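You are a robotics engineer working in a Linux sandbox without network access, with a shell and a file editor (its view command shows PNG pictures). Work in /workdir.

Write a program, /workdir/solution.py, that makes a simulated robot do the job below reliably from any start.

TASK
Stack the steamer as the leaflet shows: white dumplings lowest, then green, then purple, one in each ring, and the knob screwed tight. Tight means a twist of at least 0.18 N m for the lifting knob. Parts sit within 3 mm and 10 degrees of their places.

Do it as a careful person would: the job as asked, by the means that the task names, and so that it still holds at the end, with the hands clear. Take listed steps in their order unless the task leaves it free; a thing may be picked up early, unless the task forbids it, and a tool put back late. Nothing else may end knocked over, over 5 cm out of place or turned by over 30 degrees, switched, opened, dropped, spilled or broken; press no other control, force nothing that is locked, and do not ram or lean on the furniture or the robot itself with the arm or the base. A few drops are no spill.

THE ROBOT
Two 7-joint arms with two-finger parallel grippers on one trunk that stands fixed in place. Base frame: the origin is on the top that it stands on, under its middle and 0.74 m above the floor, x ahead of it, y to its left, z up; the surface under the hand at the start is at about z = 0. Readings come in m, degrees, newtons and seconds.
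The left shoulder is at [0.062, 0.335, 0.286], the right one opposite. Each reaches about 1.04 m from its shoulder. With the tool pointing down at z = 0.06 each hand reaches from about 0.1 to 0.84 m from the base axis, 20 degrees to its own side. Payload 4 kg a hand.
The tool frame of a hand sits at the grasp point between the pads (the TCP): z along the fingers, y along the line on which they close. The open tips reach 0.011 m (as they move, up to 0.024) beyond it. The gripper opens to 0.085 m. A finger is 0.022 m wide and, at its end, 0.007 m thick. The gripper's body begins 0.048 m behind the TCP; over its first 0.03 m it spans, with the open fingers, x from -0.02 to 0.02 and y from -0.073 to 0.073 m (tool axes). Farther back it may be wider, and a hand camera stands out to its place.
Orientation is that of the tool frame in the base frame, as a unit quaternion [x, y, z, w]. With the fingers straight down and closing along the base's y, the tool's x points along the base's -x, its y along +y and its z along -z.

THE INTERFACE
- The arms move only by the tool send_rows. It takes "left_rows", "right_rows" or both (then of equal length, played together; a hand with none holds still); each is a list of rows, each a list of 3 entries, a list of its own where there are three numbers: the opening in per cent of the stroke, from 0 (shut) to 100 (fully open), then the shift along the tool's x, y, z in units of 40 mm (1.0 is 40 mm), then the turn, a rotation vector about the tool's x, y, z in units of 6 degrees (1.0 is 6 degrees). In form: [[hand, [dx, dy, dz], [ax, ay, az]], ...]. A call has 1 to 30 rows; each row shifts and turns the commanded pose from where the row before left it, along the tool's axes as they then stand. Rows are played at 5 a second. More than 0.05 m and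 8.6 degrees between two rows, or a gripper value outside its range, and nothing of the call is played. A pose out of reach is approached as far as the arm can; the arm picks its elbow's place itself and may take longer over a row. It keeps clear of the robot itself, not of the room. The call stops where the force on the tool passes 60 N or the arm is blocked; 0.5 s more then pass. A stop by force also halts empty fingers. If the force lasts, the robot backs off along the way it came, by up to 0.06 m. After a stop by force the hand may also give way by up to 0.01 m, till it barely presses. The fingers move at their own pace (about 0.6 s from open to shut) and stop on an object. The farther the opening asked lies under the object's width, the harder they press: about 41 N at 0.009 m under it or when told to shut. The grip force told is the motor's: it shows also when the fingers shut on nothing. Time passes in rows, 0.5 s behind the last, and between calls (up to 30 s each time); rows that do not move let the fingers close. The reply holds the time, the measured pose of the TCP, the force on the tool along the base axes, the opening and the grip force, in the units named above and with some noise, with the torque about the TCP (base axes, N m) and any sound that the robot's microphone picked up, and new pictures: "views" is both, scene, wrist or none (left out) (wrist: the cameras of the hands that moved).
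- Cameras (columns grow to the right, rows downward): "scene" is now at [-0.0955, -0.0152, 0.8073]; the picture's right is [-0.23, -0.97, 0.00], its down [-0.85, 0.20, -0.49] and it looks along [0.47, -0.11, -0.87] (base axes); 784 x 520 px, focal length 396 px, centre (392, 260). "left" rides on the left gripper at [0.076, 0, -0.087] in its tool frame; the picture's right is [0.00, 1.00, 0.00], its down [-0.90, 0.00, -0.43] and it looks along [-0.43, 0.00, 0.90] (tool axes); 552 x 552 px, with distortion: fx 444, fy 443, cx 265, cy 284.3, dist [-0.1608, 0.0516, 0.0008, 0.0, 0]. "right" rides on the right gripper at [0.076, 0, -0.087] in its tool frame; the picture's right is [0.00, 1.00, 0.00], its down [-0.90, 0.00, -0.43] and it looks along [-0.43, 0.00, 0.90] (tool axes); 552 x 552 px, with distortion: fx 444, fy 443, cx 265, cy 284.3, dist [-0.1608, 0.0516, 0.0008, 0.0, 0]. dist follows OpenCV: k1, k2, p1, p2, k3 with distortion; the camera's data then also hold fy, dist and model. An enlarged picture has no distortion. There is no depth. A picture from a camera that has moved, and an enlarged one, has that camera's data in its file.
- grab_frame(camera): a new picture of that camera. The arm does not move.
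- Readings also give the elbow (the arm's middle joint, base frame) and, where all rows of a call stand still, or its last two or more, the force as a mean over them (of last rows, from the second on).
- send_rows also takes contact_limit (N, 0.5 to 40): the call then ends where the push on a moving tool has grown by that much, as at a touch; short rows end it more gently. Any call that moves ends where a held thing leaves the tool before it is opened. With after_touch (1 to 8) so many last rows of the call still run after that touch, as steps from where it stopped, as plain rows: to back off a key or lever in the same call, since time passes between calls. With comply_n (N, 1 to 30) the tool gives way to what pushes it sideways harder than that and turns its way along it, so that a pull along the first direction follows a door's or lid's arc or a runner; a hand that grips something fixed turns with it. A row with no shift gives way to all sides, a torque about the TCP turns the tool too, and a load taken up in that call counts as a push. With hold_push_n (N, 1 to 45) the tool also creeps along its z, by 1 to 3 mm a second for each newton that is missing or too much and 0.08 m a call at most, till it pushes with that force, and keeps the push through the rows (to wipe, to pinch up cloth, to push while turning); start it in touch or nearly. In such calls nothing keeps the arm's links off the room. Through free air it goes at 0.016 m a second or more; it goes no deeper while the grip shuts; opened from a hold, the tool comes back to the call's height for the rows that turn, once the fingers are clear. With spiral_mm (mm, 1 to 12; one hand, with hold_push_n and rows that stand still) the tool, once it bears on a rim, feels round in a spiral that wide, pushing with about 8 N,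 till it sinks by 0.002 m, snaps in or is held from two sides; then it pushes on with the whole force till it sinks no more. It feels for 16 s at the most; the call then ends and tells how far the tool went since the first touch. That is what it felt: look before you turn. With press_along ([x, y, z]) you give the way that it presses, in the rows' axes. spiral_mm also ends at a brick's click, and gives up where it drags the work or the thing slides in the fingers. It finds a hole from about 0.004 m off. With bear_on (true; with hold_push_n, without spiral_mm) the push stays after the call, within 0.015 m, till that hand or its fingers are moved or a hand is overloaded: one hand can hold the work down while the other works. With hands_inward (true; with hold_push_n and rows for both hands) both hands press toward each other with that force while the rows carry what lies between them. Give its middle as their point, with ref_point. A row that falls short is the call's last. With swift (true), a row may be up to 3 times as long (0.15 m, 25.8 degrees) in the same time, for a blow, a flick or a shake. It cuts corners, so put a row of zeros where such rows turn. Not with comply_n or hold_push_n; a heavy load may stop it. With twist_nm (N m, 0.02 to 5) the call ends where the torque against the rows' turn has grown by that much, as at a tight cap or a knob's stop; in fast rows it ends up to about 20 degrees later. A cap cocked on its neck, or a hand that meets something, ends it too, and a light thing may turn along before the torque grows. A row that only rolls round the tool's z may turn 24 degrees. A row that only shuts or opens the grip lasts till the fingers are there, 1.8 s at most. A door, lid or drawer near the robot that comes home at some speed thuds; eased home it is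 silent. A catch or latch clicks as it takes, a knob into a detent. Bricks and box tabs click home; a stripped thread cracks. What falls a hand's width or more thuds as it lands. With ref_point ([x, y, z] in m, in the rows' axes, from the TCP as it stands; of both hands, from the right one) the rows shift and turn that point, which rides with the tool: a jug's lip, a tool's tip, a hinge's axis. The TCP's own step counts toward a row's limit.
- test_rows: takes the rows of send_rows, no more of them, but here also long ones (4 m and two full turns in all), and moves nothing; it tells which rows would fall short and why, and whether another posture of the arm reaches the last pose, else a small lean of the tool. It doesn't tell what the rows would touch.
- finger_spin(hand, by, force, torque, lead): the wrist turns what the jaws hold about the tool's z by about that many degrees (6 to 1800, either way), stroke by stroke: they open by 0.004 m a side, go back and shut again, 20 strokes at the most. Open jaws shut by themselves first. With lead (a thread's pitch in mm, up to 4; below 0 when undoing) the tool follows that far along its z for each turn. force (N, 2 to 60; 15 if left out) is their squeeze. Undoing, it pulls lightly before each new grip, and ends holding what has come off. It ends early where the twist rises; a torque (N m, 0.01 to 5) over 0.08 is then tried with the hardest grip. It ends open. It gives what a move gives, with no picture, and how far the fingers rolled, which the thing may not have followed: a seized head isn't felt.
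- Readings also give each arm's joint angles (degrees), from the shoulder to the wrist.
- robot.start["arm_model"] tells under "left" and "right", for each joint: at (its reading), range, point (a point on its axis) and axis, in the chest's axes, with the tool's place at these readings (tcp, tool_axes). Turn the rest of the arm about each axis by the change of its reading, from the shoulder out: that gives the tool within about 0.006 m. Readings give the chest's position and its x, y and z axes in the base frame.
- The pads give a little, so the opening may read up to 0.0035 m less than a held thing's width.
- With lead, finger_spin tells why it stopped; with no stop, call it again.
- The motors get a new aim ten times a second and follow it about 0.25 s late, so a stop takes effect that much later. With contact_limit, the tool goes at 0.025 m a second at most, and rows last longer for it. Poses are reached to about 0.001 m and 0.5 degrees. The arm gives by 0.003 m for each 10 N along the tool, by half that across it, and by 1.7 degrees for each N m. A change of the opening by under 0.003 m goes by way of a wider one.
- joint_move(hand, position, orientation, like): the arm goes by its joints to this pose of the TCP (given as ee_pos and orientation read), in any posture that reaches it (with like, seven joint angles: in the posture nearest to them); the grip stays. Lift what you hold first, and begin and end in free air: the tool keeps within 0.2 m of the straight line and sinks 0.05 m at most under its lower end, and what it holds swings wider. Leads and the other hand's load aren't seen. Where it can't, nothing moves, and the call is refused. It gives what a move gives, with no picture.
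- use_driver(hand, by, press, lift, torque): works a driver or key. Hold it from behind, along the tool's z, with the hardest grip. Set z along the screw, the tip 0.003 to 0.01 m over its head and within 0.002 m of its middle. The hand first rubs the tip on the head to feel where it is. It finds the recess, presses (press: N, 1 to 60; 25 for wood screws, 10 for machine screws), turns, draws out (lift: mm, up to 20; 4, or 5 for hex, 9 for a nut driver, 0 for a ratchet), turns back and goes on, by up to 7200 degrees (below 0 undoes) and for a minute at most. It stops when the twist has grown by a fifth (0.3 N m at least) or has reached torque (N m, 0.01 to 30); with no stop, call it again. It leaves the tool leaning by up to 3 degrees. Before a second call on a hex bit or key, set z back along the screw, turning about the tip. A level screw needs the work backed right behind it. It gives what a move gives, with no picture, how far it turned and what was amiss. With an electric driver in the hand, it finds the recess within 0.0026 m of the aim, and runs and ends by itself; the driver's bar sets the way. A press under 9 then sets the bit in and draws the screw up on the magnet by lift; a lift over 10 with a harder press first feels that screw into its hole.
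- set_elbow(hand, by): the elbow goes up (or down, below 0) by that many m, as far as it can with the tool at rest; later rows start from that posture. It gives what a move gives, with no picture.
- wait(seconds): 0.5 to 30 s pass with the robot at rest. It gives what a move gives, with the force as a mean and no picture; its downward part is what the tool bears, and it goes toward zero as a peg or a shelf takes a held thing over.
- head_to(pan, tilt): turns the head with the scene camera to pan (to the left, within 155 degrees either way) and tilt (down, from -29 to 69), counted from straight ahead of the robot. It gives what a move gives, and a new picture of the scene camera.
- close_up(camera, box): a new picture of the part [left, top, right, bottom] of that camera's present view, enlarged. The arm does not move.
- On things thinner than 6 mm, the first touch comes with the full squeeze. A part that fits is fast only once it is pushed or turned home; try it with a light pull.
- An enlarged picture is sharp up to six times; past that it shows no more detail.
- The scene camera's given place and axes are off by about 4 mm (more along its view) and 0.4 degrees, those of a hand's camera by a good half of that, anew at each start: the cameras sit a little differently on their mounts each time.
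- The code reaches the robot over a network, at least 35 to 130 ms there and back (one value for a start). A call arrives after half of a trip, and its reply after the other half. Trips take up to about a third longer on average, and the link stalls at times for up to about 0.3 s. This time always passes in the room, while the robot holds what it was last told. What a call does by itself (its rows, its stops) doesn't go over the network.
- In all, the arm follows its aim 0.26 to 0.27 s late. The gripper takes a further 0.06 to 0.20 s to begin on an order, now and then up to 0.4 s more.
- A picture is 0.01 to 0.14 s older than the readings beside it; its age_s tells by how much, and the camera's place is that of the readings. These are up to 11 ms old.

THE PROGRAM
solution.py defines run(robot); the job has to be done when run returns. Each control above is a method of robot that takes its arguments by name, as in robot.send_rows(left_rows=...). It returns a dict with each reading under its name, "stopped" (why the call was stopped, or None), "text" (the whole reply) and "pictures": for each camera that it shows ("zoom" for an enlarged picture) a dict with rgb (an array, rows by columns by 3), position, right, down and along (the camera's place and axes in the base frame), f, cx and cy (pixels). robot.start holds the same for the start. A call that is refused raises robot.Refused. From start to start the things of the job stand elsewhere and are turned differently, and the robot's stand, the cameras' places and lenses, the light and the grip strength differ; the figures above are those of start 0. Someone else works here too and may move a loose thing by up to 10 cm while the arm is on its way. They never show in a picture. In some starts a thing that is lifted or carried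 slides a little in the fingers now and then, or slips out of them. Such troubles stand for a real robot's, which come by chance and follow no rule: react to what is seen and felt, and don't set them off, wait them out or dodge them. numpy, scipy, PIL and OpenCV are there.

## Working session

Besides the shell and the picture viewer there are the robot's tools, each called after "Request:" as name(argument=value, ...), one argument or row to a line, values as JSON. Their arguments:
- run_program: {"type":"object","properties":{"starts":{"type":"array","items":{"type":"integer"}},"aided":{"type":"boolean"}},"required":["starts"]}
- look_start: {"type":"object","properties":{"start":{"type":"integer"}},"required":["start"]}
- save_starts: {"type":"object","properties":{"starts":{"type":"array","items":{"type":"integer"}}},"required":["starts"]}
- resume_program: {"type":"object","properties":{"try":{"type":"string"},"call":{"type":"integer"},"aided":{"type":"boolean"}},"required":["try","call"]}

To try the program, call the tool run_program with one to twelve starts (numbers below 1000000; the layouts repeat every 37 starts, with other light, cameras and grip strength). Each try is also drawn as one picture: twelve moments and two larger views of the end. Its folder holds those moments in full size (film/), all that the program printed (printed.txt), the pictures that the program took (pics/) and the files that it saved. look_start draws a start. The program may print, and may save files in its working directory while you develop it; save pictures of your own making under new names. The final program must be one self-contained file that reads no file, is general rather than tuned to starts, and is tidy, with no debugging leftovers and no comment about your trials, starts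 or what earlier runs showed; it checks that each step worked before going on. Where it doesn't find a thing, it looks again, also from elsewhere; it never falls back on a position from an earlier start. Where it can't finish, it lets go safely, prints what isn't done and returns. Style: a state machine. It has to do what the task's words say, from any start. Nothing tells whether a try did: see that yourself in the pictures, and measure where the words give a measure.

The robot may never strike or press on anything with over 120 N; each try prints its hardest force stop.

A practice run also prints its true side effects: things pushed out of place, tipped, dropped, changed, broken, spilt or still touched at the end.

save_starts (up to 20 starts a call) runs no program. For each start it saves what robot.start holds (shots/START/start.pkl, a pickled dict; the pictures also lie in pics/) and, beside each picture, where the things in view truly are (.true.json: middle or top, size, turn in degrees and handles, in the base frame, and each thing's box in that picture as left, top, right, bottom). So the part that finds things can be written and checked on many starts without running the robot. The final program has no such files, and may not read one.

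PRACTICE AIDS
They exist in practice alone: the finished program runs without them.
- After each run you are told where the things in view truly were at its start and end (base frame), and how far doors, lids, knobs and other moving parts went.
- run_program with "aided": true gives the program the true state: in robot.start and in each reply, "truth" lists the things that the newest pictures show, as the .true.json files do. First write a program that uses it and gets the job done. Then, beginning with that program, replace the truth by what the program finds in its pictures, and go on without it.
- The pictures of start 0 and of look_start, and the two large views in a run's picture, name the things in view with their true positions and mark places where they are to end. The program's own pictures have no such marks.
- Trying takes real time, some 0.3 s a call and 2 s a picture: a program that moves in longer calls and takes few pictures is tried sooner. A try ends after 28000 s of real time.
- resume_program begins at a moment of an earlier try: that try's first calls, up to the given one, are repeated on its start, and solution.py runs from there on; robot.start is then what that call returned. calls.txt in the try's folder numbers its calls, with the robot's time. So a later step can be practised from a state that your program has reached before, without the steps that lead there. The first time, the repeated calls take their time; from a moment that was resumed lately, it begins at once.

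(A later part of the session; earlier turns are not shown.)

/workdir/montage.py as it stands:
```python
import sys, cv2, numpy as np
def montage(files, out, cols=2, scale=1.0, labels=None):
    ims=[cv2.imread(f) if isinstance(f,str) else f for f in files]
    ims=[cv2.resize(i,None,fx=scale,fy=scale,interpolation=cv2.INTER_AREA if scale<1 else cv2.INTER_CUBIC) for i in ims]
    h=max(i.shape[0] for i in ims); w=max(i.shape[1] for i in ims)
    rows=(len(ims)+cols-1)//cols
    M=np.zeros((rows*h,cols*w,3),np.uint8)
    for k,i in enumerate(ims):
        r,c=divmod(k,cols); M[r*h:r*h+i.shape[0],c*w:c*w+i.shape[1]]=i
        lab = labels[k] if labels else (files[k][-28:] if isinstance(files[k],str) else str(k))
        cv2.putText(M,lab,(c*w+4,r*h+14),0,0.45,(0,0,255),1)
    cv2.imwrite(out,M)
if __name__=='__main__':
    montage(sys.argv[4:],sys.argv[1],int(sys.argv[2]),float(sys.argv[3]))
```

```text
truly, at the end (base frame, m): steamer stand middle [0.401, 0.128, 0.093], turned -177.0 degrees; steaming plate middle [0.401, 0.128, 0.085], turned 2.0 degrees; white dumpling middle [0.356, 0.126, 0.046], turned 138.0 degrees; spacer sleeve middle [0.143, 0.346, 0.016], turned 105.0 degrees; steaming plate middle [0.402, 0.128, 0.037], turned -87.0 degrees; green dumpling middle [0.356, 0.127, 0.094], turned -80.0 degrees; green dumpling middle [0.403, 0.081, 0.094], turned -114.0 degrees; green dumpling middle [0.448, 0.13, 0.094], turned -167.0 degrees; green dumpling middle [0.4, 0.175, 0.094], turned 18.0 degrees; steaming plate middle [0.264, 0.479, 0.013], turned -97.0 degrees; purple dumpling middle [0.22, -0.158, 0.019], turned 169.0 degrees; purple dumpling middle [0.393, -0.005, 0.019], turned -28.0 degrees; purple dumpling middle [0.426, -0.153, 0.019], turned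 -44.0 degrees; purple dumpling middle [0.09, -0.002, 0.015], turned -61.0 degrees; spacer sleeve middle [0.401, 0.128, 0.109], turned -113.0 degrees; lifting knob middle [0.193, 0.076, 0.012], turned -2.0 degrees
                                                                                                                                                                                                                                                                                                                                                                                                                                                                                                                                                                                                                                                                                                                                                                                                                                                                                                                                                                                                                                                                                                                                                                                                                                                                                                                                                                                                                                                                                                                                                                                                                                                                                                                                                                                                                                                                                                                                                                                                                                                                                                                                                                                                                                                                          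                                                                                                                                                                                                                                                                                              
END stacked 12 clock 909.9

start 80: the program ran to its end; ended at 1347 s after 824 calls; force stops 0; side effects: none; picture: runs/033_start80/film.png
truly, at the start (base frame, m): steamer stand middle [0.298, 0.149, 0.093], turned -90.0 degrees; steaming plate middle [0.43, 0.526, 0.013], turned -70.0 degrees; white dumpling middle [0.169, 0.142, 0.015], turned 106.0 degrees; white dumpling middle [0.176, 0.08, 0.015], turned 5.0 degrees; white dumpling middle [0.42, 0.125, 0.015], turned -94.0 degrees; white dumpling middle [0.086, -0.068, 0.015], turned 15.0 degrees; spacer sleeve middle [0.194, 0.243, 0.016], turned -115.0 degrees; steaming plate middle [0.43, 0.36, 0.013], turned -35.0 degrees; green dumpling middle [0.23, -0.136, 0.019], turned -11.0 degrees; green dumpling middle [0.396, -0.019, 0.019], turned 3.0 degrees; green dumpling middle [0.293, -0.265, 0.015], turned -152.0 degrees; green dumpling middle [0.427, -0.234, 0.015], turned 2.0 degrees; spacer sleeve middle [0.138, 0.221, 0.016], turned -83.0 degrees; steaming plate middle [0.264, 0.526, 0.013], turned -90.0 degrees; purple dumpling middle [0.466, 0.211, 0.015], turned -122.0 degrees; purple dumpling middle [0.293, -0.186, 0.019], turned 78.0 degrees
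truly, at the end (base frame, m): steamer stand middle [0.299, 0.149, 0.093], turned -90.0 degrees; steaming plate middle [0.299, 0.15, 0.084], turned -180.0 degrees; white dumpling middle [0.301, 0.105, 0.046], turned 63.0 degrees; white dumpling middle [0.3, 0.196, 0.046], turned 149.0 degrees; white dumpling middle [0.346, 0.15, 0.046], turned -137.0 degrees; white dumpling middle [0.255, 0.148, 0.046], turned -99.0 degrees; spacer sleeve middle [0.299, 0.149, 0.06], turned -55.0 degrees; steaming plate middle [0.299, 0.15, 0.036], turned -90.0 degrees; green dumpling middle [0.254, 0.151, 0.094], turned 107.0 degrees; green dumpling middle [0.344, 0.15, 0.094], turned -117.0 degrees; spacer sleeve middle [0.299, 0.149, 0.108], turned -23.0 degrees; steaming plate middle [0.299, 0.149, 0.132], turned 180.0 degrees; purple dumpling middle [0.346, 0.15, 0.142], turned 87.0 degrees; purple dumpling middle [0.3, 0.195, 0.142], turned 39.0 degrees; purple dumpling middle [0.254, 0.151, 0.142], turned 106.0 degrees; purple dumpling middle [0.3, 0.103, 0.142], turned 162.0 degrees
                                                                                                                                                                                                                                                                                                                                                                                                                                                                                                                                                                                                                                                                                                                                                                                                                                                                                                                                                                                                                                                                                                                                                                                                                                                                                                                                                         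                                                                                                                                                                                                                                                                                                                                                                                                                                                                                                                                                                                                                                                                                                                                                                                                                                                                                                                                                                                                                                                                                                                                                                                                              
END stacked 19 clock 1346.8

start 82: the program ran to its end; ended at 1344 s after 780 calls; force stops 0; side effects: none; picture: runs/033_start82/film.png
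truly, at the start (base frame, m): steamer stand middle [0.298, 0.14, 0.093], turned -90.0 degrees; steaming plate middle [0.416, 0.512, 0.013], turned -70.0 degrees; white dumpling middle [0.062, -0.136, 0.015], turned 107.0 degrees; white dumpling middle [0.132, -0.088, 0.015], turned -37.0 degrees; white dumpling middle [0.581, -0.136, 0.015], turned 13.0 degrees; white dumpling middle [0.182, 0.066, 0.015], turned 2.0 degrees; spacer sleeve middle [0.467, 0.158, 0.016], turned 31.0 degrees; steaming plate middle [0.416, 0.346, 0.013], turned -35.0 degrees; green dumpling middle [0.479, 0.087, 0.015], turned -98.0 degrees; green dumpling middle [0.366, -0.06, 0.019], turned 72.0 degrees; green dumpling middle [0.41, 0.157, 0.015], turned 179.0 degrees; green dumpling middle [0.449, -0.043, 0.019], turned -133.0 degrees; spacer sleeve middle [0.278, 0.279, 0.02], turned 54.0 degrees; steaming plate middle [0.25, 0.512, 0.013], turned -90.0 degrees; purple dumpling middle [0.228, -0.256, 0.015], turned -94.0 degrees; purple dumpling middle [0.16, 0.151, 0.015], turned -66.0 degrees
truly, at the end (base frame, m): steamer stand middle [0.297, 0.137, 0.093], turned -90.0 degrees; steaming plate middle [0.298, 0.137, 0.084], turned 0.0 degrees; white dumpling middle [0.344, 0.137, 0.046], turned 47.0 degrees; white dumpling middle [0.251, 0.137, 0.046], turned 121.0 degrees; white dumpling middle [0.298, 0.183, 0.046], turned -97.0 degrees; white dumpling middle [0.298, 0.089, 0.046], turned -43.0 degrees; spacer sleeve middle [0.297, 0.137, 0.108], turned 16.0 degrees; steaming plate middle [0.298, 0.137, 0.036], turned -90.0 degrees; green dumpling middle [0.298, 0.091, 0.094], turned -23.0 degrees; green dumpling middle [0.297, 0.182, 0.094], turned -159.0 degrees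; green dumpling middle [0.344, 0.138, 0.094], turned 149.0 degrees; green dumpling middle [0.252, 0.137, 0.094], turned -100.0 degrees; spacer sleeve middle [0.297, 0.137, 0.156], turned 52.0 degrees; steaming plate middle [0.297, 0.137, 0.132], turned 179.0 degrees; purple dumpling middle [0.251, 0.139, 0.142], turned 54.0 degrees; purple dumpling middle [0.296, 0.091, 0.142], turned -53.0 degrees
                                                                                                                                                                                                                                                                                                                                                                                                                                                                                                                                                                                                                                                                                                                                                                                                                                                                                                                                                                                                                                                                                                                                                                                                                                                                                                                                                                                                                                                                                                                                                                                                                                                                                                                                                                                                                                                                                                                                                                                                                                                                             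                                                                                                                                                                                                                                                                                                                                                                                                                                                                                          
END stacked 19 clock 1344.3
```

```bash
cd /workdir; grep -c DROP runs/033_*/printed.txt; grep -h DROP runs/033_*/printed.txt | awk '{print $3}' | sort | uniq -c; grep -h "tight\.\|Not done\|Stopped" runs/033_*/printed.txt | cut -c1-100| sort | uniq -c; python notable.py 33 | cut -c1-200 | grep -v "^   [^|]*| c .*send_rows.*torque\|RAISED Slipped\|recover$\|felt None off\|loose on it \[\]\|knob height\|put_aside$\|it sank\|T [0-9]* right hand would fall short: row 5, 6\|take_stock\|END stacked\|is stacked" | head -210
```

```text
runs/033_start20/printed.txt:6
runs/033_start21/printed.txt:6
runs/033_start22/printed.txt:6
runs/033_start23/printed.txt:4
runs/033_start24/printed.txt:4
runs/033_start25/printed.txt:2
runs/033_start26/printed.txt:4
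runs/033_start74/printed.txt:8
runs/033_start77/printed.txt:6
runs/033_start79/printed.txt:4
runs/033_start80/printed.txt:5
runs/033_start82/printed.txt:2
      9 green
      8 knob
     14 plate
      7 purple
     14 sleeve
      5 white
      1 Not done: plate, purple dumpling, purple dumpling, purple dumpling, purple dumpling, sleeve, knob.
      1 Stopped: could not find a clear way to a plate.
     11 The steamer is stacked and its knob is tight.
== 033_start20
   #48 carry left plate | DROP 51 plate [ 0.4421 0.2748 0.2391 -99.879 49.8313]
   #237 carry left plate | DROP 240 plate [ 0.4749 0.4062 0.2385 72.4982 50.3724]
   #246 approach left plate | sight 249 True [0.4735 0.4561 0.004 ] d [-3.8815 42.0398] ('steaming', [0.473, 0.455, 0.013], -72.0, 0)
   #359 carry right green | DROP 361 green dumpling [ 0.3831 -0.2865 0.2054 45.2461 -16.0333]
   #370 examine right green | rests 386 3 green dumpling (array([ 0.3772, -0.2915, 0. ]), 0, 0.0, np.float32(0.9060069)) ('green du', [0.377, -0.292, 0.015], -62.0, 0)
   #424 carry left sleeve | DROP 427 sleeve [ 0.342 0.3074 0.247 99.9051 50.1067]
   #456 choose left plate | pick left plate [0.4407 0.2667 0.004 ] grip [-10.11 0. ] cost 13.2 ASIDE cpu 2.2
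   #456 approach left plate | sight 459 True [0.4491 0.2838 0.0119] d [ 8.4165 17.1009] ('steaming', [0.45, 0.284, 0.02], -50.0, 6)
   #490 carry left purple | DROP 493 purple dumpling [ 0.2359 0.1249 0.2417 -79.8852 -24.9567]
   #581 examine left purple | rests 597 3 purple dumpling (array([0.1888, 0.1408, 0. ]), 0, 0.0, np.float32(0.9248488)) ('purple d', [0.189, 0.14, 0.015], 116.0, 0)
   #597 approach left purple | gap 599 right [0.477 0.01 0.936 0.936 0.936 0.529 0.58 ]
    [ 965.0] #623 search
   #623 search left purple | stand [0.3596 0.1484 0. ] -1.0 {'plate': 0, 'white ': 0, 'green ': 0, 'purple': 0, 'sleeve': 1, 'knob': 1}
   #627 examine left purple | rests 636 3 sleeve (array([0.3474, 0.3551, 0.004 ]), 0, 0.0, np.float32(0.9837617)) ('spacer s', [0.348, 0.355, 0.02], 17.0, 0)
   #645 carry left sleeve | DROP 648 sleeve [ 0.3567 0.3033 0.2462 123.5667 49.8956]
   #658 examine left sleeve | rests 670 3 sleeve (array([0.3492, 0.328 , 0.004 ]), 0, 0.0, np.float32(0.97936374)) ('spacer s', [0.349, 0.328, 0.02], 4.0, 0)
   #691 choose left knob | pick left knob [0.1304 0.2334 0. ] grip [-60. -40.] cost 13.6 ASIDE cpu 3.1
== 033_start21
   #157 carry right white | DROP 160 white dumpling [ 0.3731 -0.2238 0.2403 94.2409 -15.7751]
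    [ 303.3] #190 search
   #190 search right white | stand [ 0.3284 -0.0208 0. ] 3.9 {'plate': 2, 'white ': 1, 'green ': 4, 'purple': 4, 'sleeve': 3, 'knob': 1}
   #194 examine right white | rests 207 3 white dumpling (array([ 0.4164, -0.3371, 0.004 ]), 122, np.float64(120.0), np.float32(0.9515548)) ('white du', [0.415, -0.334, 0.02], -172.0, 122)
   #207 choose right white | pick right white dumpling [ 0.4164 -0.3371 0.004 ] grip [108. -41.] cost 16.6 ASIDE SWING 100 cpu 3.5
   #232 examine right white | rests 245 3 white dumpling (array([0.3519, 0.1778, 0.004 ]), 0, 0.0, np.float32(1.0295098)) ('white du', [0.352, 0.178, 0.019], -122.0, 0)
   #327 grasp right green | sight 329 False [ 0.3728 -0.1641 0.004 ] d [0. 0.] ('green du', [0.291, -0.191, 0.019], 40.0, 0)
   #380 carry right green | DROP 383 green dumpling [ 0.4363 -0.1273 0.2439 -44.1262 -15.7759]
    [ 662.6] #412 search
   #412 search right green | stand [ 0.3287 -0.0208 0. ] 3.7 {'plate': 1, 'white ': 0, 'green ': 1, 'purple': 4, 'sleeve': 2, 'knob': 1}
   #416 examine right green | rests 429 3 green dumpling (array([ 0.3394, -0.3307, 0.004 ]), 0, 0.0, np.float32(0.92543143)) ('green du', [0.339, -0.33, 0.019], -28.0, 0)
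   #465 carry right sleeve | DROP 467 sleeve [ 0.1388 -0.0448 0.2112 149.6468 49.844 ]
   #568 carry right purple | DROP 570 purple dumpling [ 0.5135 -0.0075 0.1365 135.097 -16.0804]
   #609 carry right purple | DROP 612 purple dumpling [ 0.4585 -0.1799 0.2419 -122.163 -16.1998]
   #618 examine right purple | rests 634 3 purple dumpling (array([ 0.5153, -0.0184, 0. ]), 0, 0.0, np.float32(0.95330024)) ('purple d', [0.515, -0.018, 0.015], -5.0, 0)
   #657 examine right purple | rests 674 3 purple dumpling (array([ 0.4898, -0.2009, 0.004 ]), 0, 0.0, np.float32(0.9236041)) ('purple d', [0.49, -0.201, 0.019], 44.0, 0)
   #699 examine right purple | rests 720 3 sleeve (array([ 0.1591, -0.0356, 0. ]), 90, np.float64(37.5), np.float32(0.82962435)) ('white du', [0.283, -0.024, 0.046], 32.0, 0)
   #720 choose left sleeve | pick left sleeve [ 0.1591 -0.0356 0. ] grip [-142.5 0. ] cost 37.4 ASIDE SWING 0 cpu 5.1
   #743 examine left sleeve | rests 760 3 sleeve (array([0.1902, 0.0187, 0. ]), 90, np.float64(150.0), np.float32(0.8751128)) ('white du', [0.283, -0.024, 0.046], 32.0, 0)
   #760 choose right sleeve | pick right sleeve [0.1902 0.0187 0. ] grip [150. -36.] cost 16.1 ASIDE SWING 90 cpu 2.5
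   #772 put_aside right sleeve | felt 2.4 off [ 0.1011 -0.6454]
   #783 examine right sleeve | rests 800 3 sleeve (array([0.4501, 0.0596, 0. ]), 0, 0.0, np.float32(1.0193298)) ('white du', [0.375, -0.017, 0.046], 5.0, 0)
   #835 carry right knob | DROP 838 knob [ 0.2581 0.1424 0.241 -11.1362 -0.2393]
   #851 examine right knob | rests 860 3 knob (array([0.2478, 0.1698, 0.004 ]), 0, 0.0, np.float32(0.9877227)) ('lifting ', [0.248, 0.169, 0.016], 158.0, 0)
== 033_start22
   #287 carry right green | DROP 289 green dumpling [ 0.4127 -0.3222 0.1839 60.1756 -16.3385]
   #321 examine left green | rests 334 3 green dumpling (array([ 0.4114, -0.3261, 0.004 ]), 0, 0.0, np.float32(0.8118613)) ('green du', [0.412, -0.327, 0.019], -159.0, 0)
   #366 carry right sleeve | DROP 369 sleeve [ 0.3141 0.1583 0.2465 150.7287 50.0752]
   #406 carry left plate | DROP 408 plate [ 0.4643 0.355 0.1586 77.2509 49.5678]
   #520 carry right purple | DROP 522 purple dumpling [ 0.527 -0.4124 0.1835 105.0902 -16.1444]
   #532 examine right purple | rests 545 3 purple dumpling (array([ 0.5113, -0.4161, 0. ]), 0, 0.0, np.float32(0.92610735)) ('purple d', [0.511, -0.416, 0.015], -50.0, 0)
    [ 865.0] #568 search
   #568 search right purple | stand [ 0.3572 -0.0167 0. ] 3.0 {'plate': 0, 'white ': 0, 'green ': 0, 'purple': 0, 'sleeve': 1, 'knob': 1}
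   #572 examine right purple | rests 589 3 sleeve (array([0.3363, 0.4264, 0.004 ]), 90, np.float64(82.5), np.float32(0.88981056)) ('spacer s', [0.336, 0.427, 0.014], -9.0, 90)
   #589 choose right sleeve | pick right sleeve [0.3363 0.4264 0.004 ] grip [82.5 54. ] cost 14.9 rest ASIDE SWING -90 cpu 3.2
   #601 carry right sleeve | DROP 603 sleeve [ 0.3335 0.407 0.2269 82.5684 54.19 ]
   #616 examine right sleeve | rests 625 3 sleeve (array([0.4065, 0.4013, 0.004 ]), 90, np.float64(97.5), np.float32(0.82464415)) ('spacer s', [0.406, 0.401, 0.014], -175.0, 90)
   #625 choose left sleeve | pick left sleeve [0.4065 0.4013 0.004 ] grip [97.5 48. ] cost 13.6 ASIDE SWING -90 cpu 1.6
   #647 examine left sleeve | rests 656 3 sleeve (array([0.2687, 0.0814, 0. ]), 0, 0.0, np.float32(0.99732333)) ('spacer s', [0.269, 0.081, 0.016], 83.0, 0)
   #688 carry left knob | DROP 690 knob [ 0.2175 0.0303 0.1109 -149.9826 -0.162 ]
   #700 examine left knob | rests 713 3 knob (array([0.2157, 0.0295, 0. ]), 0, 0.0, np.float32(0.92611384)) ('white du', [0.312, -0.019, 0.046], 30.0, 0)
== 033_start23
   #91 grasp left white | sight 93 False [0.4642 0.0881 0. ] d [0. 0.] ('white du', [0.407, 0.133, 0.015], -131.0, 0)
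   #145 carry left white | DROP 148 white dumpling [ 0.4067 -0.0267 0.24 -85.5307 -16.3429]
   #187 examine right white | rests 204 3 white dumpling (array([ 0.4066, -0.0348, 0.004 ]), 0, 0.0, np.float32(1.0175396)) ('white du', [0.407, -0.035, 0.019], 49.0, 0)
   #242 carry left sleeve | DROP 244 sleeve [ 0.4208 0.2087 0.2123 -119.8945 49.7789]
   #434 carry left plate | DROP 436 plate [ 0.2551 0.5077 0.2051 146.8745 49.5803]
   #567 examine left purple | rests 574 2 sleeve (array([0.3179, 0.2355, 0. ]), 90, np.float64(75.0), np.float32(0.79786134)) ('spacer s', [0.319, 0.24, 0.01], 164.0, 90)
   #574 choose left sleeve | pick left sleeve [0.3179 0.2355 0. ] grip [ 75. -36.] cost 23.0 rest ASIDE SWING 90 cpu 1.3
   #581 grasp left sleeve | sight 583 False [0.3157 0.2308 0. ] d [0. 0.] ('spacer s', [0.319, 0.24, 0.01], 164.0, 90)
    [ 956.1] #583 search
   #583 search left sleeve | stand [0.3021 0.1463 0. ] 3.7 {'plate': 0, 'white ': 0, 'green ': 0, 'purple': 0, 'sleeve': 1, 'knob': 1}
   #590 examine left sleeve | rests 597 2 sleeve (array([0.3179, 0.2355, 0. ]), 90, np.float64(75.0), np.float32(0.80965054)) ('spacer s', [0.319, 0.24, 0.01], 164.0, 90)
   #597 choose left sleeve | pick left sleeve [0.3179 0.2355 0. ] grip [ 75. -42.] cost 23.4 rest ASIDE SWING 90 cpu 1.3
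   #597 approach left sleeve | sight 603 False [0.3179 0.2355 0. ] d [0. 0.] ('spacer s', [0.319, 0.24, 0.01], 164.0, 90)
    [ 998.0] #603 search
   #603 search left sleeve | stand [0.3021 0.1463 0. ] 3.7 {'plate': 0, 'white ': 0, 'green ': 0, 'purple': 0, 'sleeve': 1, 'knob': 1}
   #606 examine left sleeve | rests 613 2 sleeve (array([0.3178, 0.2355, 0. ]), 90, np.float64(75.0), np.float32(0.8165481)) ('spacer s', [0.319, 0.24, 0.01], 164.0, 90)
   #613 choose left sleeve | pick left sleeve [0.3178 0.2355 0. ] grip [-93. 48.] cost 32.2 ASIDE SWING -90 cpu 1.3
   #627 put_aside left sleeve | felt 3.1 off [-0.1977 0.0601]
   #638 examine left sleeve | rests 650 3 sleeve (array([ 0.3094, -0.0407, 0.004 ]), 0, 0.0, np.float32(0.5182978)) ('spacer s', [0.308, -0.037, 0.02], 8.0, 0)
    [1076.7] #650 search
   #650 search left sleeve | stand [0.3023 0.1463 0. ] 3.6 {'plate': 0, 'white ': 0, 'green ': 0, 'purple': 0, 'sleeve': 1, 'knob': 1}
   #672 examine left sleeve | rests 681 3 sleeve (array([ 0.3057, -0.039 , 0.004 ]), 0, 0.0, np.float32(0.60337114)) ('spacer s', [0.308, -0.037, 0.02], 8.0, 0)
   #703 choose left knob | pick left knob [0.2739 0.2985 0.004 ] grip [-135. 45.] cost 12.9 ASIDE cpu 3.6
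   #711 carry left knob | DROP 714 knob [ 0.315 0.2573 0.242 -137.9177 45.4112]
   #727 examine left knob | rests 741 3 knob (array([0.2933, 0.2757, 0.004 ]), 0, 0.0, np.float32(0.93923634)) ('white du', [0.3, 0.192, 0.046], 46.0, 0)
   #741 choose left knob | pick left knob [0.2933 0.2757 0.004 ] grip [ 15. -40.] cost 17.7 rest ASIDE cpu 2.0
   #767 examine left knob | rests 779 3 knob (array([ 0.2535, -0.0384, 0.004 ]), 0, 0.0, np.float32(0.9688878)) ('white du', [0.304, 0.101, 0.046], -35.0, 0)
== 033_start24
   #42 grasp left plate | gap 46 left [0.262 0.78 0.094 0.001 0.032 0.067 0.115]
   #42 grasp left plate | gap 47 left [0.264 0.779 0.096 0.001 0.032 0.071 0.117]
   #149 choose right white | pick right white dumpling [ 0.1279 -0.3961 0. ] grip [-45. -35.] cost 10.1 rest cpu 0.4
   #188 carry left sleeve | DROP 191 sleeve [ 0.3744 -0.0815 0.2466 -132.999 49.9797]
   #435 carry right purple | DROP 437 purple dumpling [ 0.6232 -0.377 0.1608 -75.2926 -16.0021]
   #474 examine right purple | rests 488 3 purple dumpling (array([ 0.6351, -0.3723, 0. ]), 0, 0.0, np.float32(0.9398105)) ('purple d', [0.635, -0.373, 0.015], -109.0, 0)
   #501 carry right purple | DROP 503 purple dumpling [ 0.6333 -0.3768 0.1374 -105.1295 -25.0795]
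   #530 examine right purple | rests 548 3 purple dumpling (array([ 0.615 , -0.3615, 0. ]), 0, 0.0, np.float32(0.9437975)) ('spacer s', [0.48, -0.091, 0.01], 176.0, 90)
   #576 examine right purple | rests 593 3 sleeve (array([ 0.4809, -0.0915, 0. ]), 90, np.float64(82.5), np.float32(0.8604128)) ('spacer s', [0.48, -0.091, 0.01], 176.0, 90)
   #593 choose left sleeve | pick left sleeve [ 0.4809 -0.0915 0. ] grip [-97.5 48. ] cost 13.2 rest ASIDE SWING -90 cpu 4.6
   #619 examine left sleeve | rests 636 3 sleeve (array([0.3489, 0.0604, 0.004 ]), 0, 0.0, np.float32(0.97625047)) ('spacer s', [0.349, 0.06, 0.02], -39.0, 180)
   #666 carry right knob | DROP 669 knob [ 0.291 0.066 0.2399 105.1143 0.1606]
    [1157.6] #675 search
   #675 search right knob | stand [ 0.3479 -0.1004 0. ] 0.0 {'plate': 0, 'white ': 0, 'green ': 0, 'purple': 0, 'sleeve': 0, 'knob': 1}
   #679 examine right knob | rests 696 3 knob (array([0.2705, 0.1187, 0.004 ]), 0, 0.0, np.float32(0.99854183)) ('white du', [0.348, -0.053, 0.046], -16.0, 0)
== 033_start25
   #48 carry left plate | DROP 50 plate [ 0.4639 0.2051 0.1587 -92.5469 49.4987]
   #261 carry right plate | DROP 264 plate [ 0.3241 0.2703 0.2397 25.1124 49.9339]
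   #270 approach right plate | sight 273 True [0.3539 0.2689 0.004 ] d [22.3755 -5.0434] ('steaming', [0.315, 0.321, 0.013], -98.0, 0)
   #273 approach left plate | sight 280 True [0.3144 0.3206 0.004 ] d [-39.4983 51.7324] ('steaming', [0.315, 0.321, 0.013], -98.0, 0)
   #578 set_knob right knob | felt 6.8 off [ 0.6865 -1.2866]
== 033_start26
   #85 carry right white | DROP 87 white dumpling [ 0.3739 -0.1641 0.1849 -60.1228 -15.7784]
   #177 examine left white | rests 198 3 white dumpling (array([ 0.3694, -0.1647, 0.004 ]), 0, 0.0, np.float32(1.011251)) ('white du', [0.37, -0.164, 0.019], -167.0, 0)
   #260 carry left plate | DROP 262 plate [ 0.4644 0.3539 0.1582 76.8123 49.5449]
   #422 carry right plate | DROP 424 plate [ 0.2951 0.3574 0.241 44.8945 49.719 ]
   #446 thread_on left plate | held 447 True [-5.7777 0.4942 2.3643] tilt 0.0 turn -5.2
   #589 carry left knob | DROP 591 knob [ 0.3195 0.1692 0.2388 -75.0446 0.6152]
    [ 933.4] #603 search
   #603 search left knob | stand [ 0.3922 -0.0264 0. ] 89.6 {'plate': 0, 'white ': 0, 'green ': 0, 'purple': 0, 'sleeve': 0, 'knob': 1}
   #614 examine left knob | rests 623 2 knob (array([ 0.5438, -0.0094, 0. ]), 0, 0.0, np.float32(0.91757506)) ('lifting ', [0.543, -0.009, 0.012], 61.0, 0)
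   #623 choose left knob | pick left knob [ 0.5438 -0.0094 0. ] grip [45. 0.] cost 12.5 rest cpu 1.1
   #638 set_knob left knob | felt 6.7 off [ 0.2109 -0.3928]
== 033_start74
   #41 grasp left plate | gap 45 left [0.266 0.778 0.097 0.002 0.031 0.084 0.135]
   #41 grasp left plate | gap 46 left [0.267 0.777 0.097 0.002 0.031 0.088 0.136]
   #109 carry right white | DROP 111 white dumpling [ 0.1342 -0.1269 0.2315 44.5945 -34.9433]
   #170 examine right white | rests 187 3 white dumpling (array([ 0.1312, -0.1275, 0. ]), 0, 0.0, np.float32(0.99161667)) ('white du', [0.131, -0.127, 0.015], 73.0, 0)
   #225 carry right sleeve | DROP 228 sleeve [ 0.3474 -0.0928 0.2483 -67.7334 49.7882]
   #291 carry right green | DROP 293 green dumpling [ 0.4477 -0.2439 0.1375 89.9311 -16.0081]
   #361 carry right green | DROP 363 green dumpling [ 0.3878 -0.4231 0.1846 75.175 -15.7988]
   #369 examine right green | rests 378 3 green dumpling (array([ 0.4389, -0.2454, 0.004 ]), 0, 0.0, np.float32(0.77166986)) ('green du', [0.44, -0.244, 0.019], 23.0, 0)
   #418 examine right green | rests 427 3 green dumpling (array([ 0.3666, -0.4299, 0.004 ]), 0, 0.0, np.float32(0.8141441)) ('green du', [0.367, -0.43, 0.019], 64.0, 0)
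   #466 carry left sleeve | DROP 469 sleeve [ 0.2532 0.0512 0.246 -163.123 50.1218]
   #475 examine left sleeve | rests 489 3 sleeve (array([ 0.3791, -0.0107, 0. ]), 90, np.float64(112.5), np.float32(0.7266526)) ('spacer s', [0.38, -0.012, 0.01], 22.0, 90)
   #489 choose left sleeve | pick left sleeve [ 0.3791 -0.0107 0. ] grip [ 87.5 -25. ] cost 44.0 rest ASIDE SWING 0 cpu 3.0
   #515 examine left sleeve | rests 528 3 sleeve (array([ 0.1864, -0.0467, 0. ]), 90, np.float64(30.0), np.float32(0.87773544)) ('spacer s', [0.187, -0.046, 0.01], -60.0, 90)
   #528 choose left sleeve | pick left sleeve [ 0.1864 -0.0467 0. ] grip [-150. -36.] cost 14.0 ASIDE SWING 90 cpu 1.7
   #539 put_aside left sleeve | felt 5.9 off [0.3126 0.0018]
   #550 examine left sleeve | rests 567 3 sleeve (array([0.3098, 0.0561, 0.004 ]), 0, 0.0, np.float32(0.98786145)) ('spacer s', [0.31, 0.056, 0.02], -83.0, 180)
   #578 thread_on right sleeve | felt -2.3 off [-0.2307 -0.0592]
   #647 carry right purple | DROP 649 purple dumpling [ 0.501 -0.3112 0.1617 165.0525 -16.0946]
   #702 examine right purple | rests 719 3 purple dumpling (array([ 0.496 , -0.2968, 0.004 ]), 0, 0.0, np.float32(0.81618255)) ('white du', [0.379, -0.118, 0.046], 150.0, 0)
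    [1234.0] #744 search
   #744 search right purple | stand [ 0.3346 -0.1071 0. ] 78.9 {'plate': 0, 'white ': 0, 'green ': 0, 'purple': 0, 'sleeve': 1, 'knob': 1}
   #748 examine right purple | rests 769 3 sleeve (array([0.5049, 0.0684, 0.004 ]), 90, np.float64(15.0), np.float32(0.8261149)) ('spacer s', [0.506, 0.068, 0.014], 101.0, 90)
   #769 choose left sleeve | pick left sleeve [0.5049 0.0684 0.004 ] grip [15. 48.] cost 13.9 ASIDE SWING -90 cpu 0.9
   #777 carry left sleeve | DROP 780 sleeve [ 0.324 0.0641 0.0767 29.9903 -41.9125]
   #796 examine left sleeve | rests 809 3 sleeve (array([0.3339, 0.0682, 0.004 ]), 0, 0.0, np.float32(0.98276776)) ('spacer s', [0.335, 0.068, 0.02], 98.0, 180)
   #837 carry right knob | DROP 839 knob [ 0.1396 0.045 0.1124 60.2572 0.0991]
   #845 examine right knob | rests 866 3 knob (array([0.1385, 0.0442, 0. ]), 0, 0.0, np.float32(0.93473774)) ('lifting ', [0.139, 0.044, 0.012], 76.0, 0)
   #883 set_knob right knob | felt 6.6 off [-0.3146 -0.8466]
== 033_start77
   #189 choose right white | pick right white dumpling [ 0.5037 -0.3454 0.004 ] grip [-120. -40.] cost 22.1 ASIDE cpu 7.4
   #253 carry left sleeve | DROP 255 sleeve [ 0.2027 -0.1461 0.1407 -119.8547 50.1811]
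   #298 carry right plate | DROP 301 plate [ 0.3517 0.0319 0.2376 134.8609 50.0586]
   #307 approach right plate | sight 310 True [0.3383 0.0672 0.004 ] d [-7.9103 29.4609] ('steaming', [0.339, 0.079, 0.013], -91.0, 0)
   #310 approach right plate | sight 313 True [0.3389 0.0794 0.004 ] d [ 0.5797 12.2378] ('steaming', [0.339, 0.079, 0.013], -91.0, 0)
   #347 carry right green | DROP 350 green dumpling [ 0.4728 -0.2326 0.2426 145.7539 -16.2291]
   #408 examine right green | rests 427 3 green dumpling (array([ 0.087 , -0.4106, 0. ]), 0, 0.0, np.float32(0.9443431)) ('green du', [0.087, -0.411, 0.015], -8.0, 0)
   #427 choose right green | pick right green dumpling [ 0.087 -0.4106 0. ] grip [-255. 45.] cost 20.6 ASIDE cpu 5.0
   #445 examine right green | rests 458 3 green dumpling (array([ 0.3092, -0.0299, 0.004 ]), 0, 0.0, np.float32(0.91656995)) ('green du', [0.309, -0.03, 0.019], 67.0, 0)
    [ 773.4] #486 search
   #486 search left green | stand [ 0.3187 -0.1987 0. ] 87.2 {'plate': 1, 'white ': 0, 'green ': 1, 'purple': 4, 'sleeve': 2, 'knob': 1}
   #493 examine left green | rests 509 3 green dumpling (array([ 0.5637, -0.1457, 0. ]), 122, np.float64(15.0), np.float32(0.82377535)) ('green du', [0.558, -0.148, 0.02], -76.0, 88)
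   #509 choose left green | pick left green dumpling [ 0.5637 -0.1457 0. ] grip [15. 30.] cost 48.1 rest ASIDE SWING 0 cpu 5.9
   #535 examine left green | rests 547 2 green dumpling (array([ 0.3057, -0.0407, 0.004 ]), 0, 0.0, np.float32(0.7238173)) ('green du', [0.31, -0.038, 0.023], -63.0, 88)
   #547 approach left green | sight 550 True [ 0.308 -0.035 0.004] d [2.2536 5.7153] ('green du', [0.31, -0.038, 0.023], -63.0, 88)
   #568 inspect left green | stacked 10 stand [ 0.3187 -0.1989 0. ] 87.9 offs [0.7, 1.1, 0.2] loose on it [('green dumpling', 6.5)]
   #575 choose right green | pick right green dumpling [ 0.3264 -0.1499 0.078 ] grip [-60. 0.] cost 12.1 ASIDE cpu 2.9
   #593 examine right green | rests 602 3 green dumpling (array([ 0.317 , -0.0377, 0.004 ]), 143, np.float64(285.0), np.float32(0.87629014)) ('green du', [0.317, -0.041, 0.019], 70.0, 143)
   #602 choose right green | pick right green dumpling [ 0.317 -0.0377 0.004 ] grip [105. -25.] cost 36.3 ASIDE SWING 0 cpu 5.5
   #624 examine right green | rests 636 3 green dumpling (array([ 0.3091, -0.0291, 0.004 ]), 143, np.float64(270.0), np.float32(0.7435244)) ('green du', [0.31, -0.032, 0.018], 86.0, 142)
   #636 choose right green | pick right green dumpling [ 0.3091 -0.0291 0.004 ] grip [-90. 0.] cost 36.5 ASIDE SWING 0 cpu 5.8
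   #657 examine right green | rests 666 3 green dumpling (array([ 0.3093, -0.0288, 0.004 ]), 143, np.float64(300.0), np.float32(0.80401593)) ('green du', [0.31, -0.032, 0.018], 86.0, 142)
   #666 choose right green | pick right green dumpling [ 0.3093 -0.0288 0.004 ] grip [-48. -41.] cost 31.1 ASIDE SWING 100 cpu 5.6
   #680 put_aside right green | felt -1.9 off [0.1113 0.4251]
   #687 examine right green | rests 696 3 green dumpling (array([ 0.3705, -0.0158, 0.004 ]), 0, 0.0, np.float32(0.9088571)) ('green du', [0.371, -0.016, 0.019], -28.0, 0)
   #733 thread_on right sleeve | felt 73.9 off [-0.0703 0.6336]
   #733 thread_on right sleeve | felt 17.5 off [-0.2199 0.4992]
   #733 thread_on right sleeve | felt 14.3 off [-0.0217 -0.2007]
   #758 carry right plate | DROP 760 plate [ 0.4594 0.1644 0.2404 -12.7949 49.7011]
   #794 inspect right plate | T 795 right hand would fall short: row 4, 5 (row 4: joint 6 at its end (1 is at the shoulder); short by 0.02 m and 0.0 degrees; no clear posture reaches the last pose fro
   #896 examine right purple | rests 906 2 sleeve (array([ 0.1998, -0.153 , 0. ]), 0, 0.0, np.float32(0.93774915)) ('spacer s', [0.2, -0.154, 0.016], -20.0, 0)
   #915 carry left sleeve | DROP 917 sleeve [ 0.2017 -0.1431 0.23 -104.7985 49.8212]
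   #927 examine left sleeve | rests 938 2 sleeve (array([ 0.1985, -0.1512, 0. ]), 0, 0.0, np.float32(0.9348067)) ('spacer s', [0.198, -0.152, 0.016], -30.0, 0)
   #971 carry right knob | DROP 973 knob [ 0.4399 -0.2559 0.1598 15.2873 0.3255]
   #979 examine right knob | rests 988 3 knob (array([ 0.4413, -0.256 , 0. ]), 0, 0.0, np.float32(0.9179442)) ('white du', [0.366, -0.201, 0.046], 133.0, 0)
== 033_start79
   #53 carry left plate | DROP 55 plate [ 0.4156 0.3533 0.1578 -68.0373 49.603 ]
   #266 carry left plate | DROP 269 plate [ 0.2877 0.42 0.2398 114.8431 49.7863]
   #275 approach left plate | sight 278 True [0.3045 0.4282 0.004 ] d [20.008 1.639] ('steaming', [0.264, 0.479, 0.013], -97.0, 0)
   #395 carry right green | DROP 397 green dumpling [ 0.2759 -0.2587 0.2311 14.8491 -24.8733]
   #443 examine right green | rests 452 2 green dumpling (array([ 0.2679, -0.3111, 0. ]), 0, 0.0, np.float32(0.9194014)) ('green du', [0.268, -0.311, 0.015], 6.0, 0)
   #488 carry left sleeve | DROP 490 sleeve [ 0.1593 0.148 0.2456 89.9265 49.8331]
   #500 examine left sleeve | rests 516 3 sleeve (array([0.1596, 0.1544, 0. ]), 0, 0.0, np.float32(1.0053213)) ('spacer s', [0.143, 0.346, 0.016], 105.0, 0)
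   #541 choose right plate | pick right plate [0.3043 0.4284 0.004 ] grip [128.1782 50. ] cost 11.7 rest cpu 0.4
    [ 858.0] #555 search
   #555 search right plate | stand [0.4017 0.1279 0. ] 2.4 {'plate': 1, 'white ': 0, 'green ': 0, 'purple': 4, 'sleeve': 0, 'knob': 1}
    [ 861.0] #559 search
   #559 search right plate | stand [0.4017 0.1279 0. ] 2.4 {'plate': 1, 'white ': 0, 'green ': 0, 'purple': 4, 'sleeve': 1, 'knob': 1}
    [ 883.7] #566 search
   #566 search right plate | stand [0.4017 0.1279 0. ] 2.4 {'plate': 1, 'white ': 0, 'green ': 0, 'purple': 4, 'sleeve': 1, 'knob': 1}
   #573 choose right plate | RAISED CannotFinish('could not find a clear way to a plate')
   #573 choose right plate | Stopped: could not find a clear way to a plate.
    [ 900.1] #573 give_up
   #573 finish right plate | Not done: plate, purple dumpling, purple dumpling, purple dumpling, purple dumpling, sleeve, knob.
== 033_start80
   #43 carry left plate | DROP 45 plate [ 0.4286 0.3668 0.1351 -79.6969 49.7305]
   #69 thread_on left plate | felt 43.4 off [-0.173 -0.1172]
   #238 carry left plate | DROP 241 plate [ 0.3111 0.4669 0.2369 -51.8696 49.5758]
```

```bash
cd /workdir && ls && wc -l src/* && cat dev/load.py && cat build.py
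```

```text
build.py
dev
montage.py
notable.py
ortho.py
pics
runs
short.sh
shots
show.sh
solution.py
src
src_v25
src_v30
src_v31
start0
tmp
   167 src/1_parts.py
   529 src/2_view.py
   171 src/3_room.py
   167 src/4_arm.py
   290 src/5_plan.py
   221 src/6_body.py
   217 src/7_bench.py
   812 src/8_job.py
  2574 total
import glob,json,pickle,time,sys,os
for _f in sorted(glob.glob('/workdir/src/*.py')): exec(compile(open(_f).read(),_f,'exec'))
np.set_printoptions(precision=4,suppress=True,linewidth=200)
def load(path):
    p=json.load(open(path[:-4]+'.json'))
    p={k:(np.array(v,float) if isinstance(v,list) else v) for k,v in p.items()}
    p['rgb']=cv2.imread(path)[...,::-1].copy(); return p
def draw(view,pts,im=None,col=(0,255,255),k=1):
    if im is None: im=cv2.resize(view.picture['rgb'][...,::-1].copy(),None,fx=k,fy=k,interpolation=cv2.INTER_CUBIC)
    for u,v in (view.project(np.asarray(pts)).reshape(-1,2)+0.5)*k-0.5: cv2.circle(im,(int(round(u)),int(round(v))),1,col,-1)
    return im
sys.path.insert(0,'/workdir')
from montage import montage
_h=open('/workdir/dev/hooks.py').read(); exec(_h[_h.index('_KINDS='):_h.index('_RESUME=None')])
class Fake:
    class Refused(Exception): pass
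    def __init__(s,st): s.start=st
class Run:
    """r=Run(12,0); r.view(call); r.job(call)"""
    def __init__(s,n,start):
        s.d=f'/workdir/runs/{n:03d}_start{start}'
        calls=[l.split() for l in open(s.d+'/calls.txt') if l[0].isdigit()]
        s.calls=[int(c[0]) for c in calls if c[-1] in('grab_frame','close_up','head_to')]
        files=sorted((f for f in glob.glob(s.d+'/pics/*.png') if '/000_' not in f),key=lambda f:int(os.path.basename(f).split('_')[0]))
        s.calls=s.calls[-len(files):] if files else []
        s.files=dict(zip(s.calls,files)); s.states=sorted(int(f[-8:-4]) for f in glob.glob(s.d+'/state_*.pkl'))
        s.meta={p[0]:p for p in pickle.load(open(s.d+'/pics.pkl','rb'))} if os.path.exists(s.d+'/pics.pkl') else {}
    def job(s,call):
        n=max([k for k in s.states if k<=call],default=s.states[0]); d=pickle.load(open(f'{s.d}/state_{n:04d}.pkl','rb'))
        j=Job(Fake({**d['start'],**d['readings']})); _restore(j,d); return j
    def camera(s,call):
        k=s.calls.index(call)
        while 'zoom' in s.files[s.calls[k]]: k-=1
        return s.files[s.calls[k]][:-4].split('_')[-1]
    def view(s,call,blinds=False):
        j=s.job(call); c=s.camera(call); pic=load(s.files[call])
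        if call in s.meta: rb=s.meta[call][3]
        else: rb=()
        if c!='scene' and len(rb):
            nh=len(hand_spheres(0.05)); k=len(TRUNK)+11+(0 if c=='left' else nh+14+11); H=rb[k:k+nh,:3]
            z=(H[-10]-H[-1]); z/=np.linalg.norm(z); tcp=H[-10]+0.112*z; x=H[-7]-tcp+0.098*z; x/=np.linalg.norm(x)
            pic['position']=tcp+np.column_stack([x,np.cross(z,x),z])@CAMERA_PLACE
        return View(pic,j.body.mounts[c],j.body.tints[c],rb,j.bench.blinds() if blinds else ())
    def truth(s,call): return s.meta[call][2]
    def show(s,calls,cols=4,scale=0.7,out='tmp/m1.png'): montage([s.files[c] for c in calls],out,cols,scale,[str(c) for c in calls])
"""python build.py [dev [statefile statename [extra.py]]]"""
import sys,glob,base64,zlib,re
s=''.join(open(f).read() for f in sorted(glob.glob('/workdir/src/*.py')))
if len(sys.argv)>1:
    h=open('/workdir/dev/hooks.py').read()
    if len(sys.argv)>3:
        n=int(re.search(r'state_(\d+)',sys.argv[2]).group(1))
        h=h.replace('_RESUME=None','_RESUME=%r'%((sys.argv[3],base64.b64encode(zlib.compress(open(sys.argv[2],'rb').read())).decode(),n),))
    s+=h
    for f in sys.argv[4:] if len(sys.argv)>3 else sys.argv[2:]: s+='\n'+open(f).read()
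compile(s,'solution.py','exec'); open('/workdir/solution.py','w').write(s); print(len(s.split('\n')),'lines')
```

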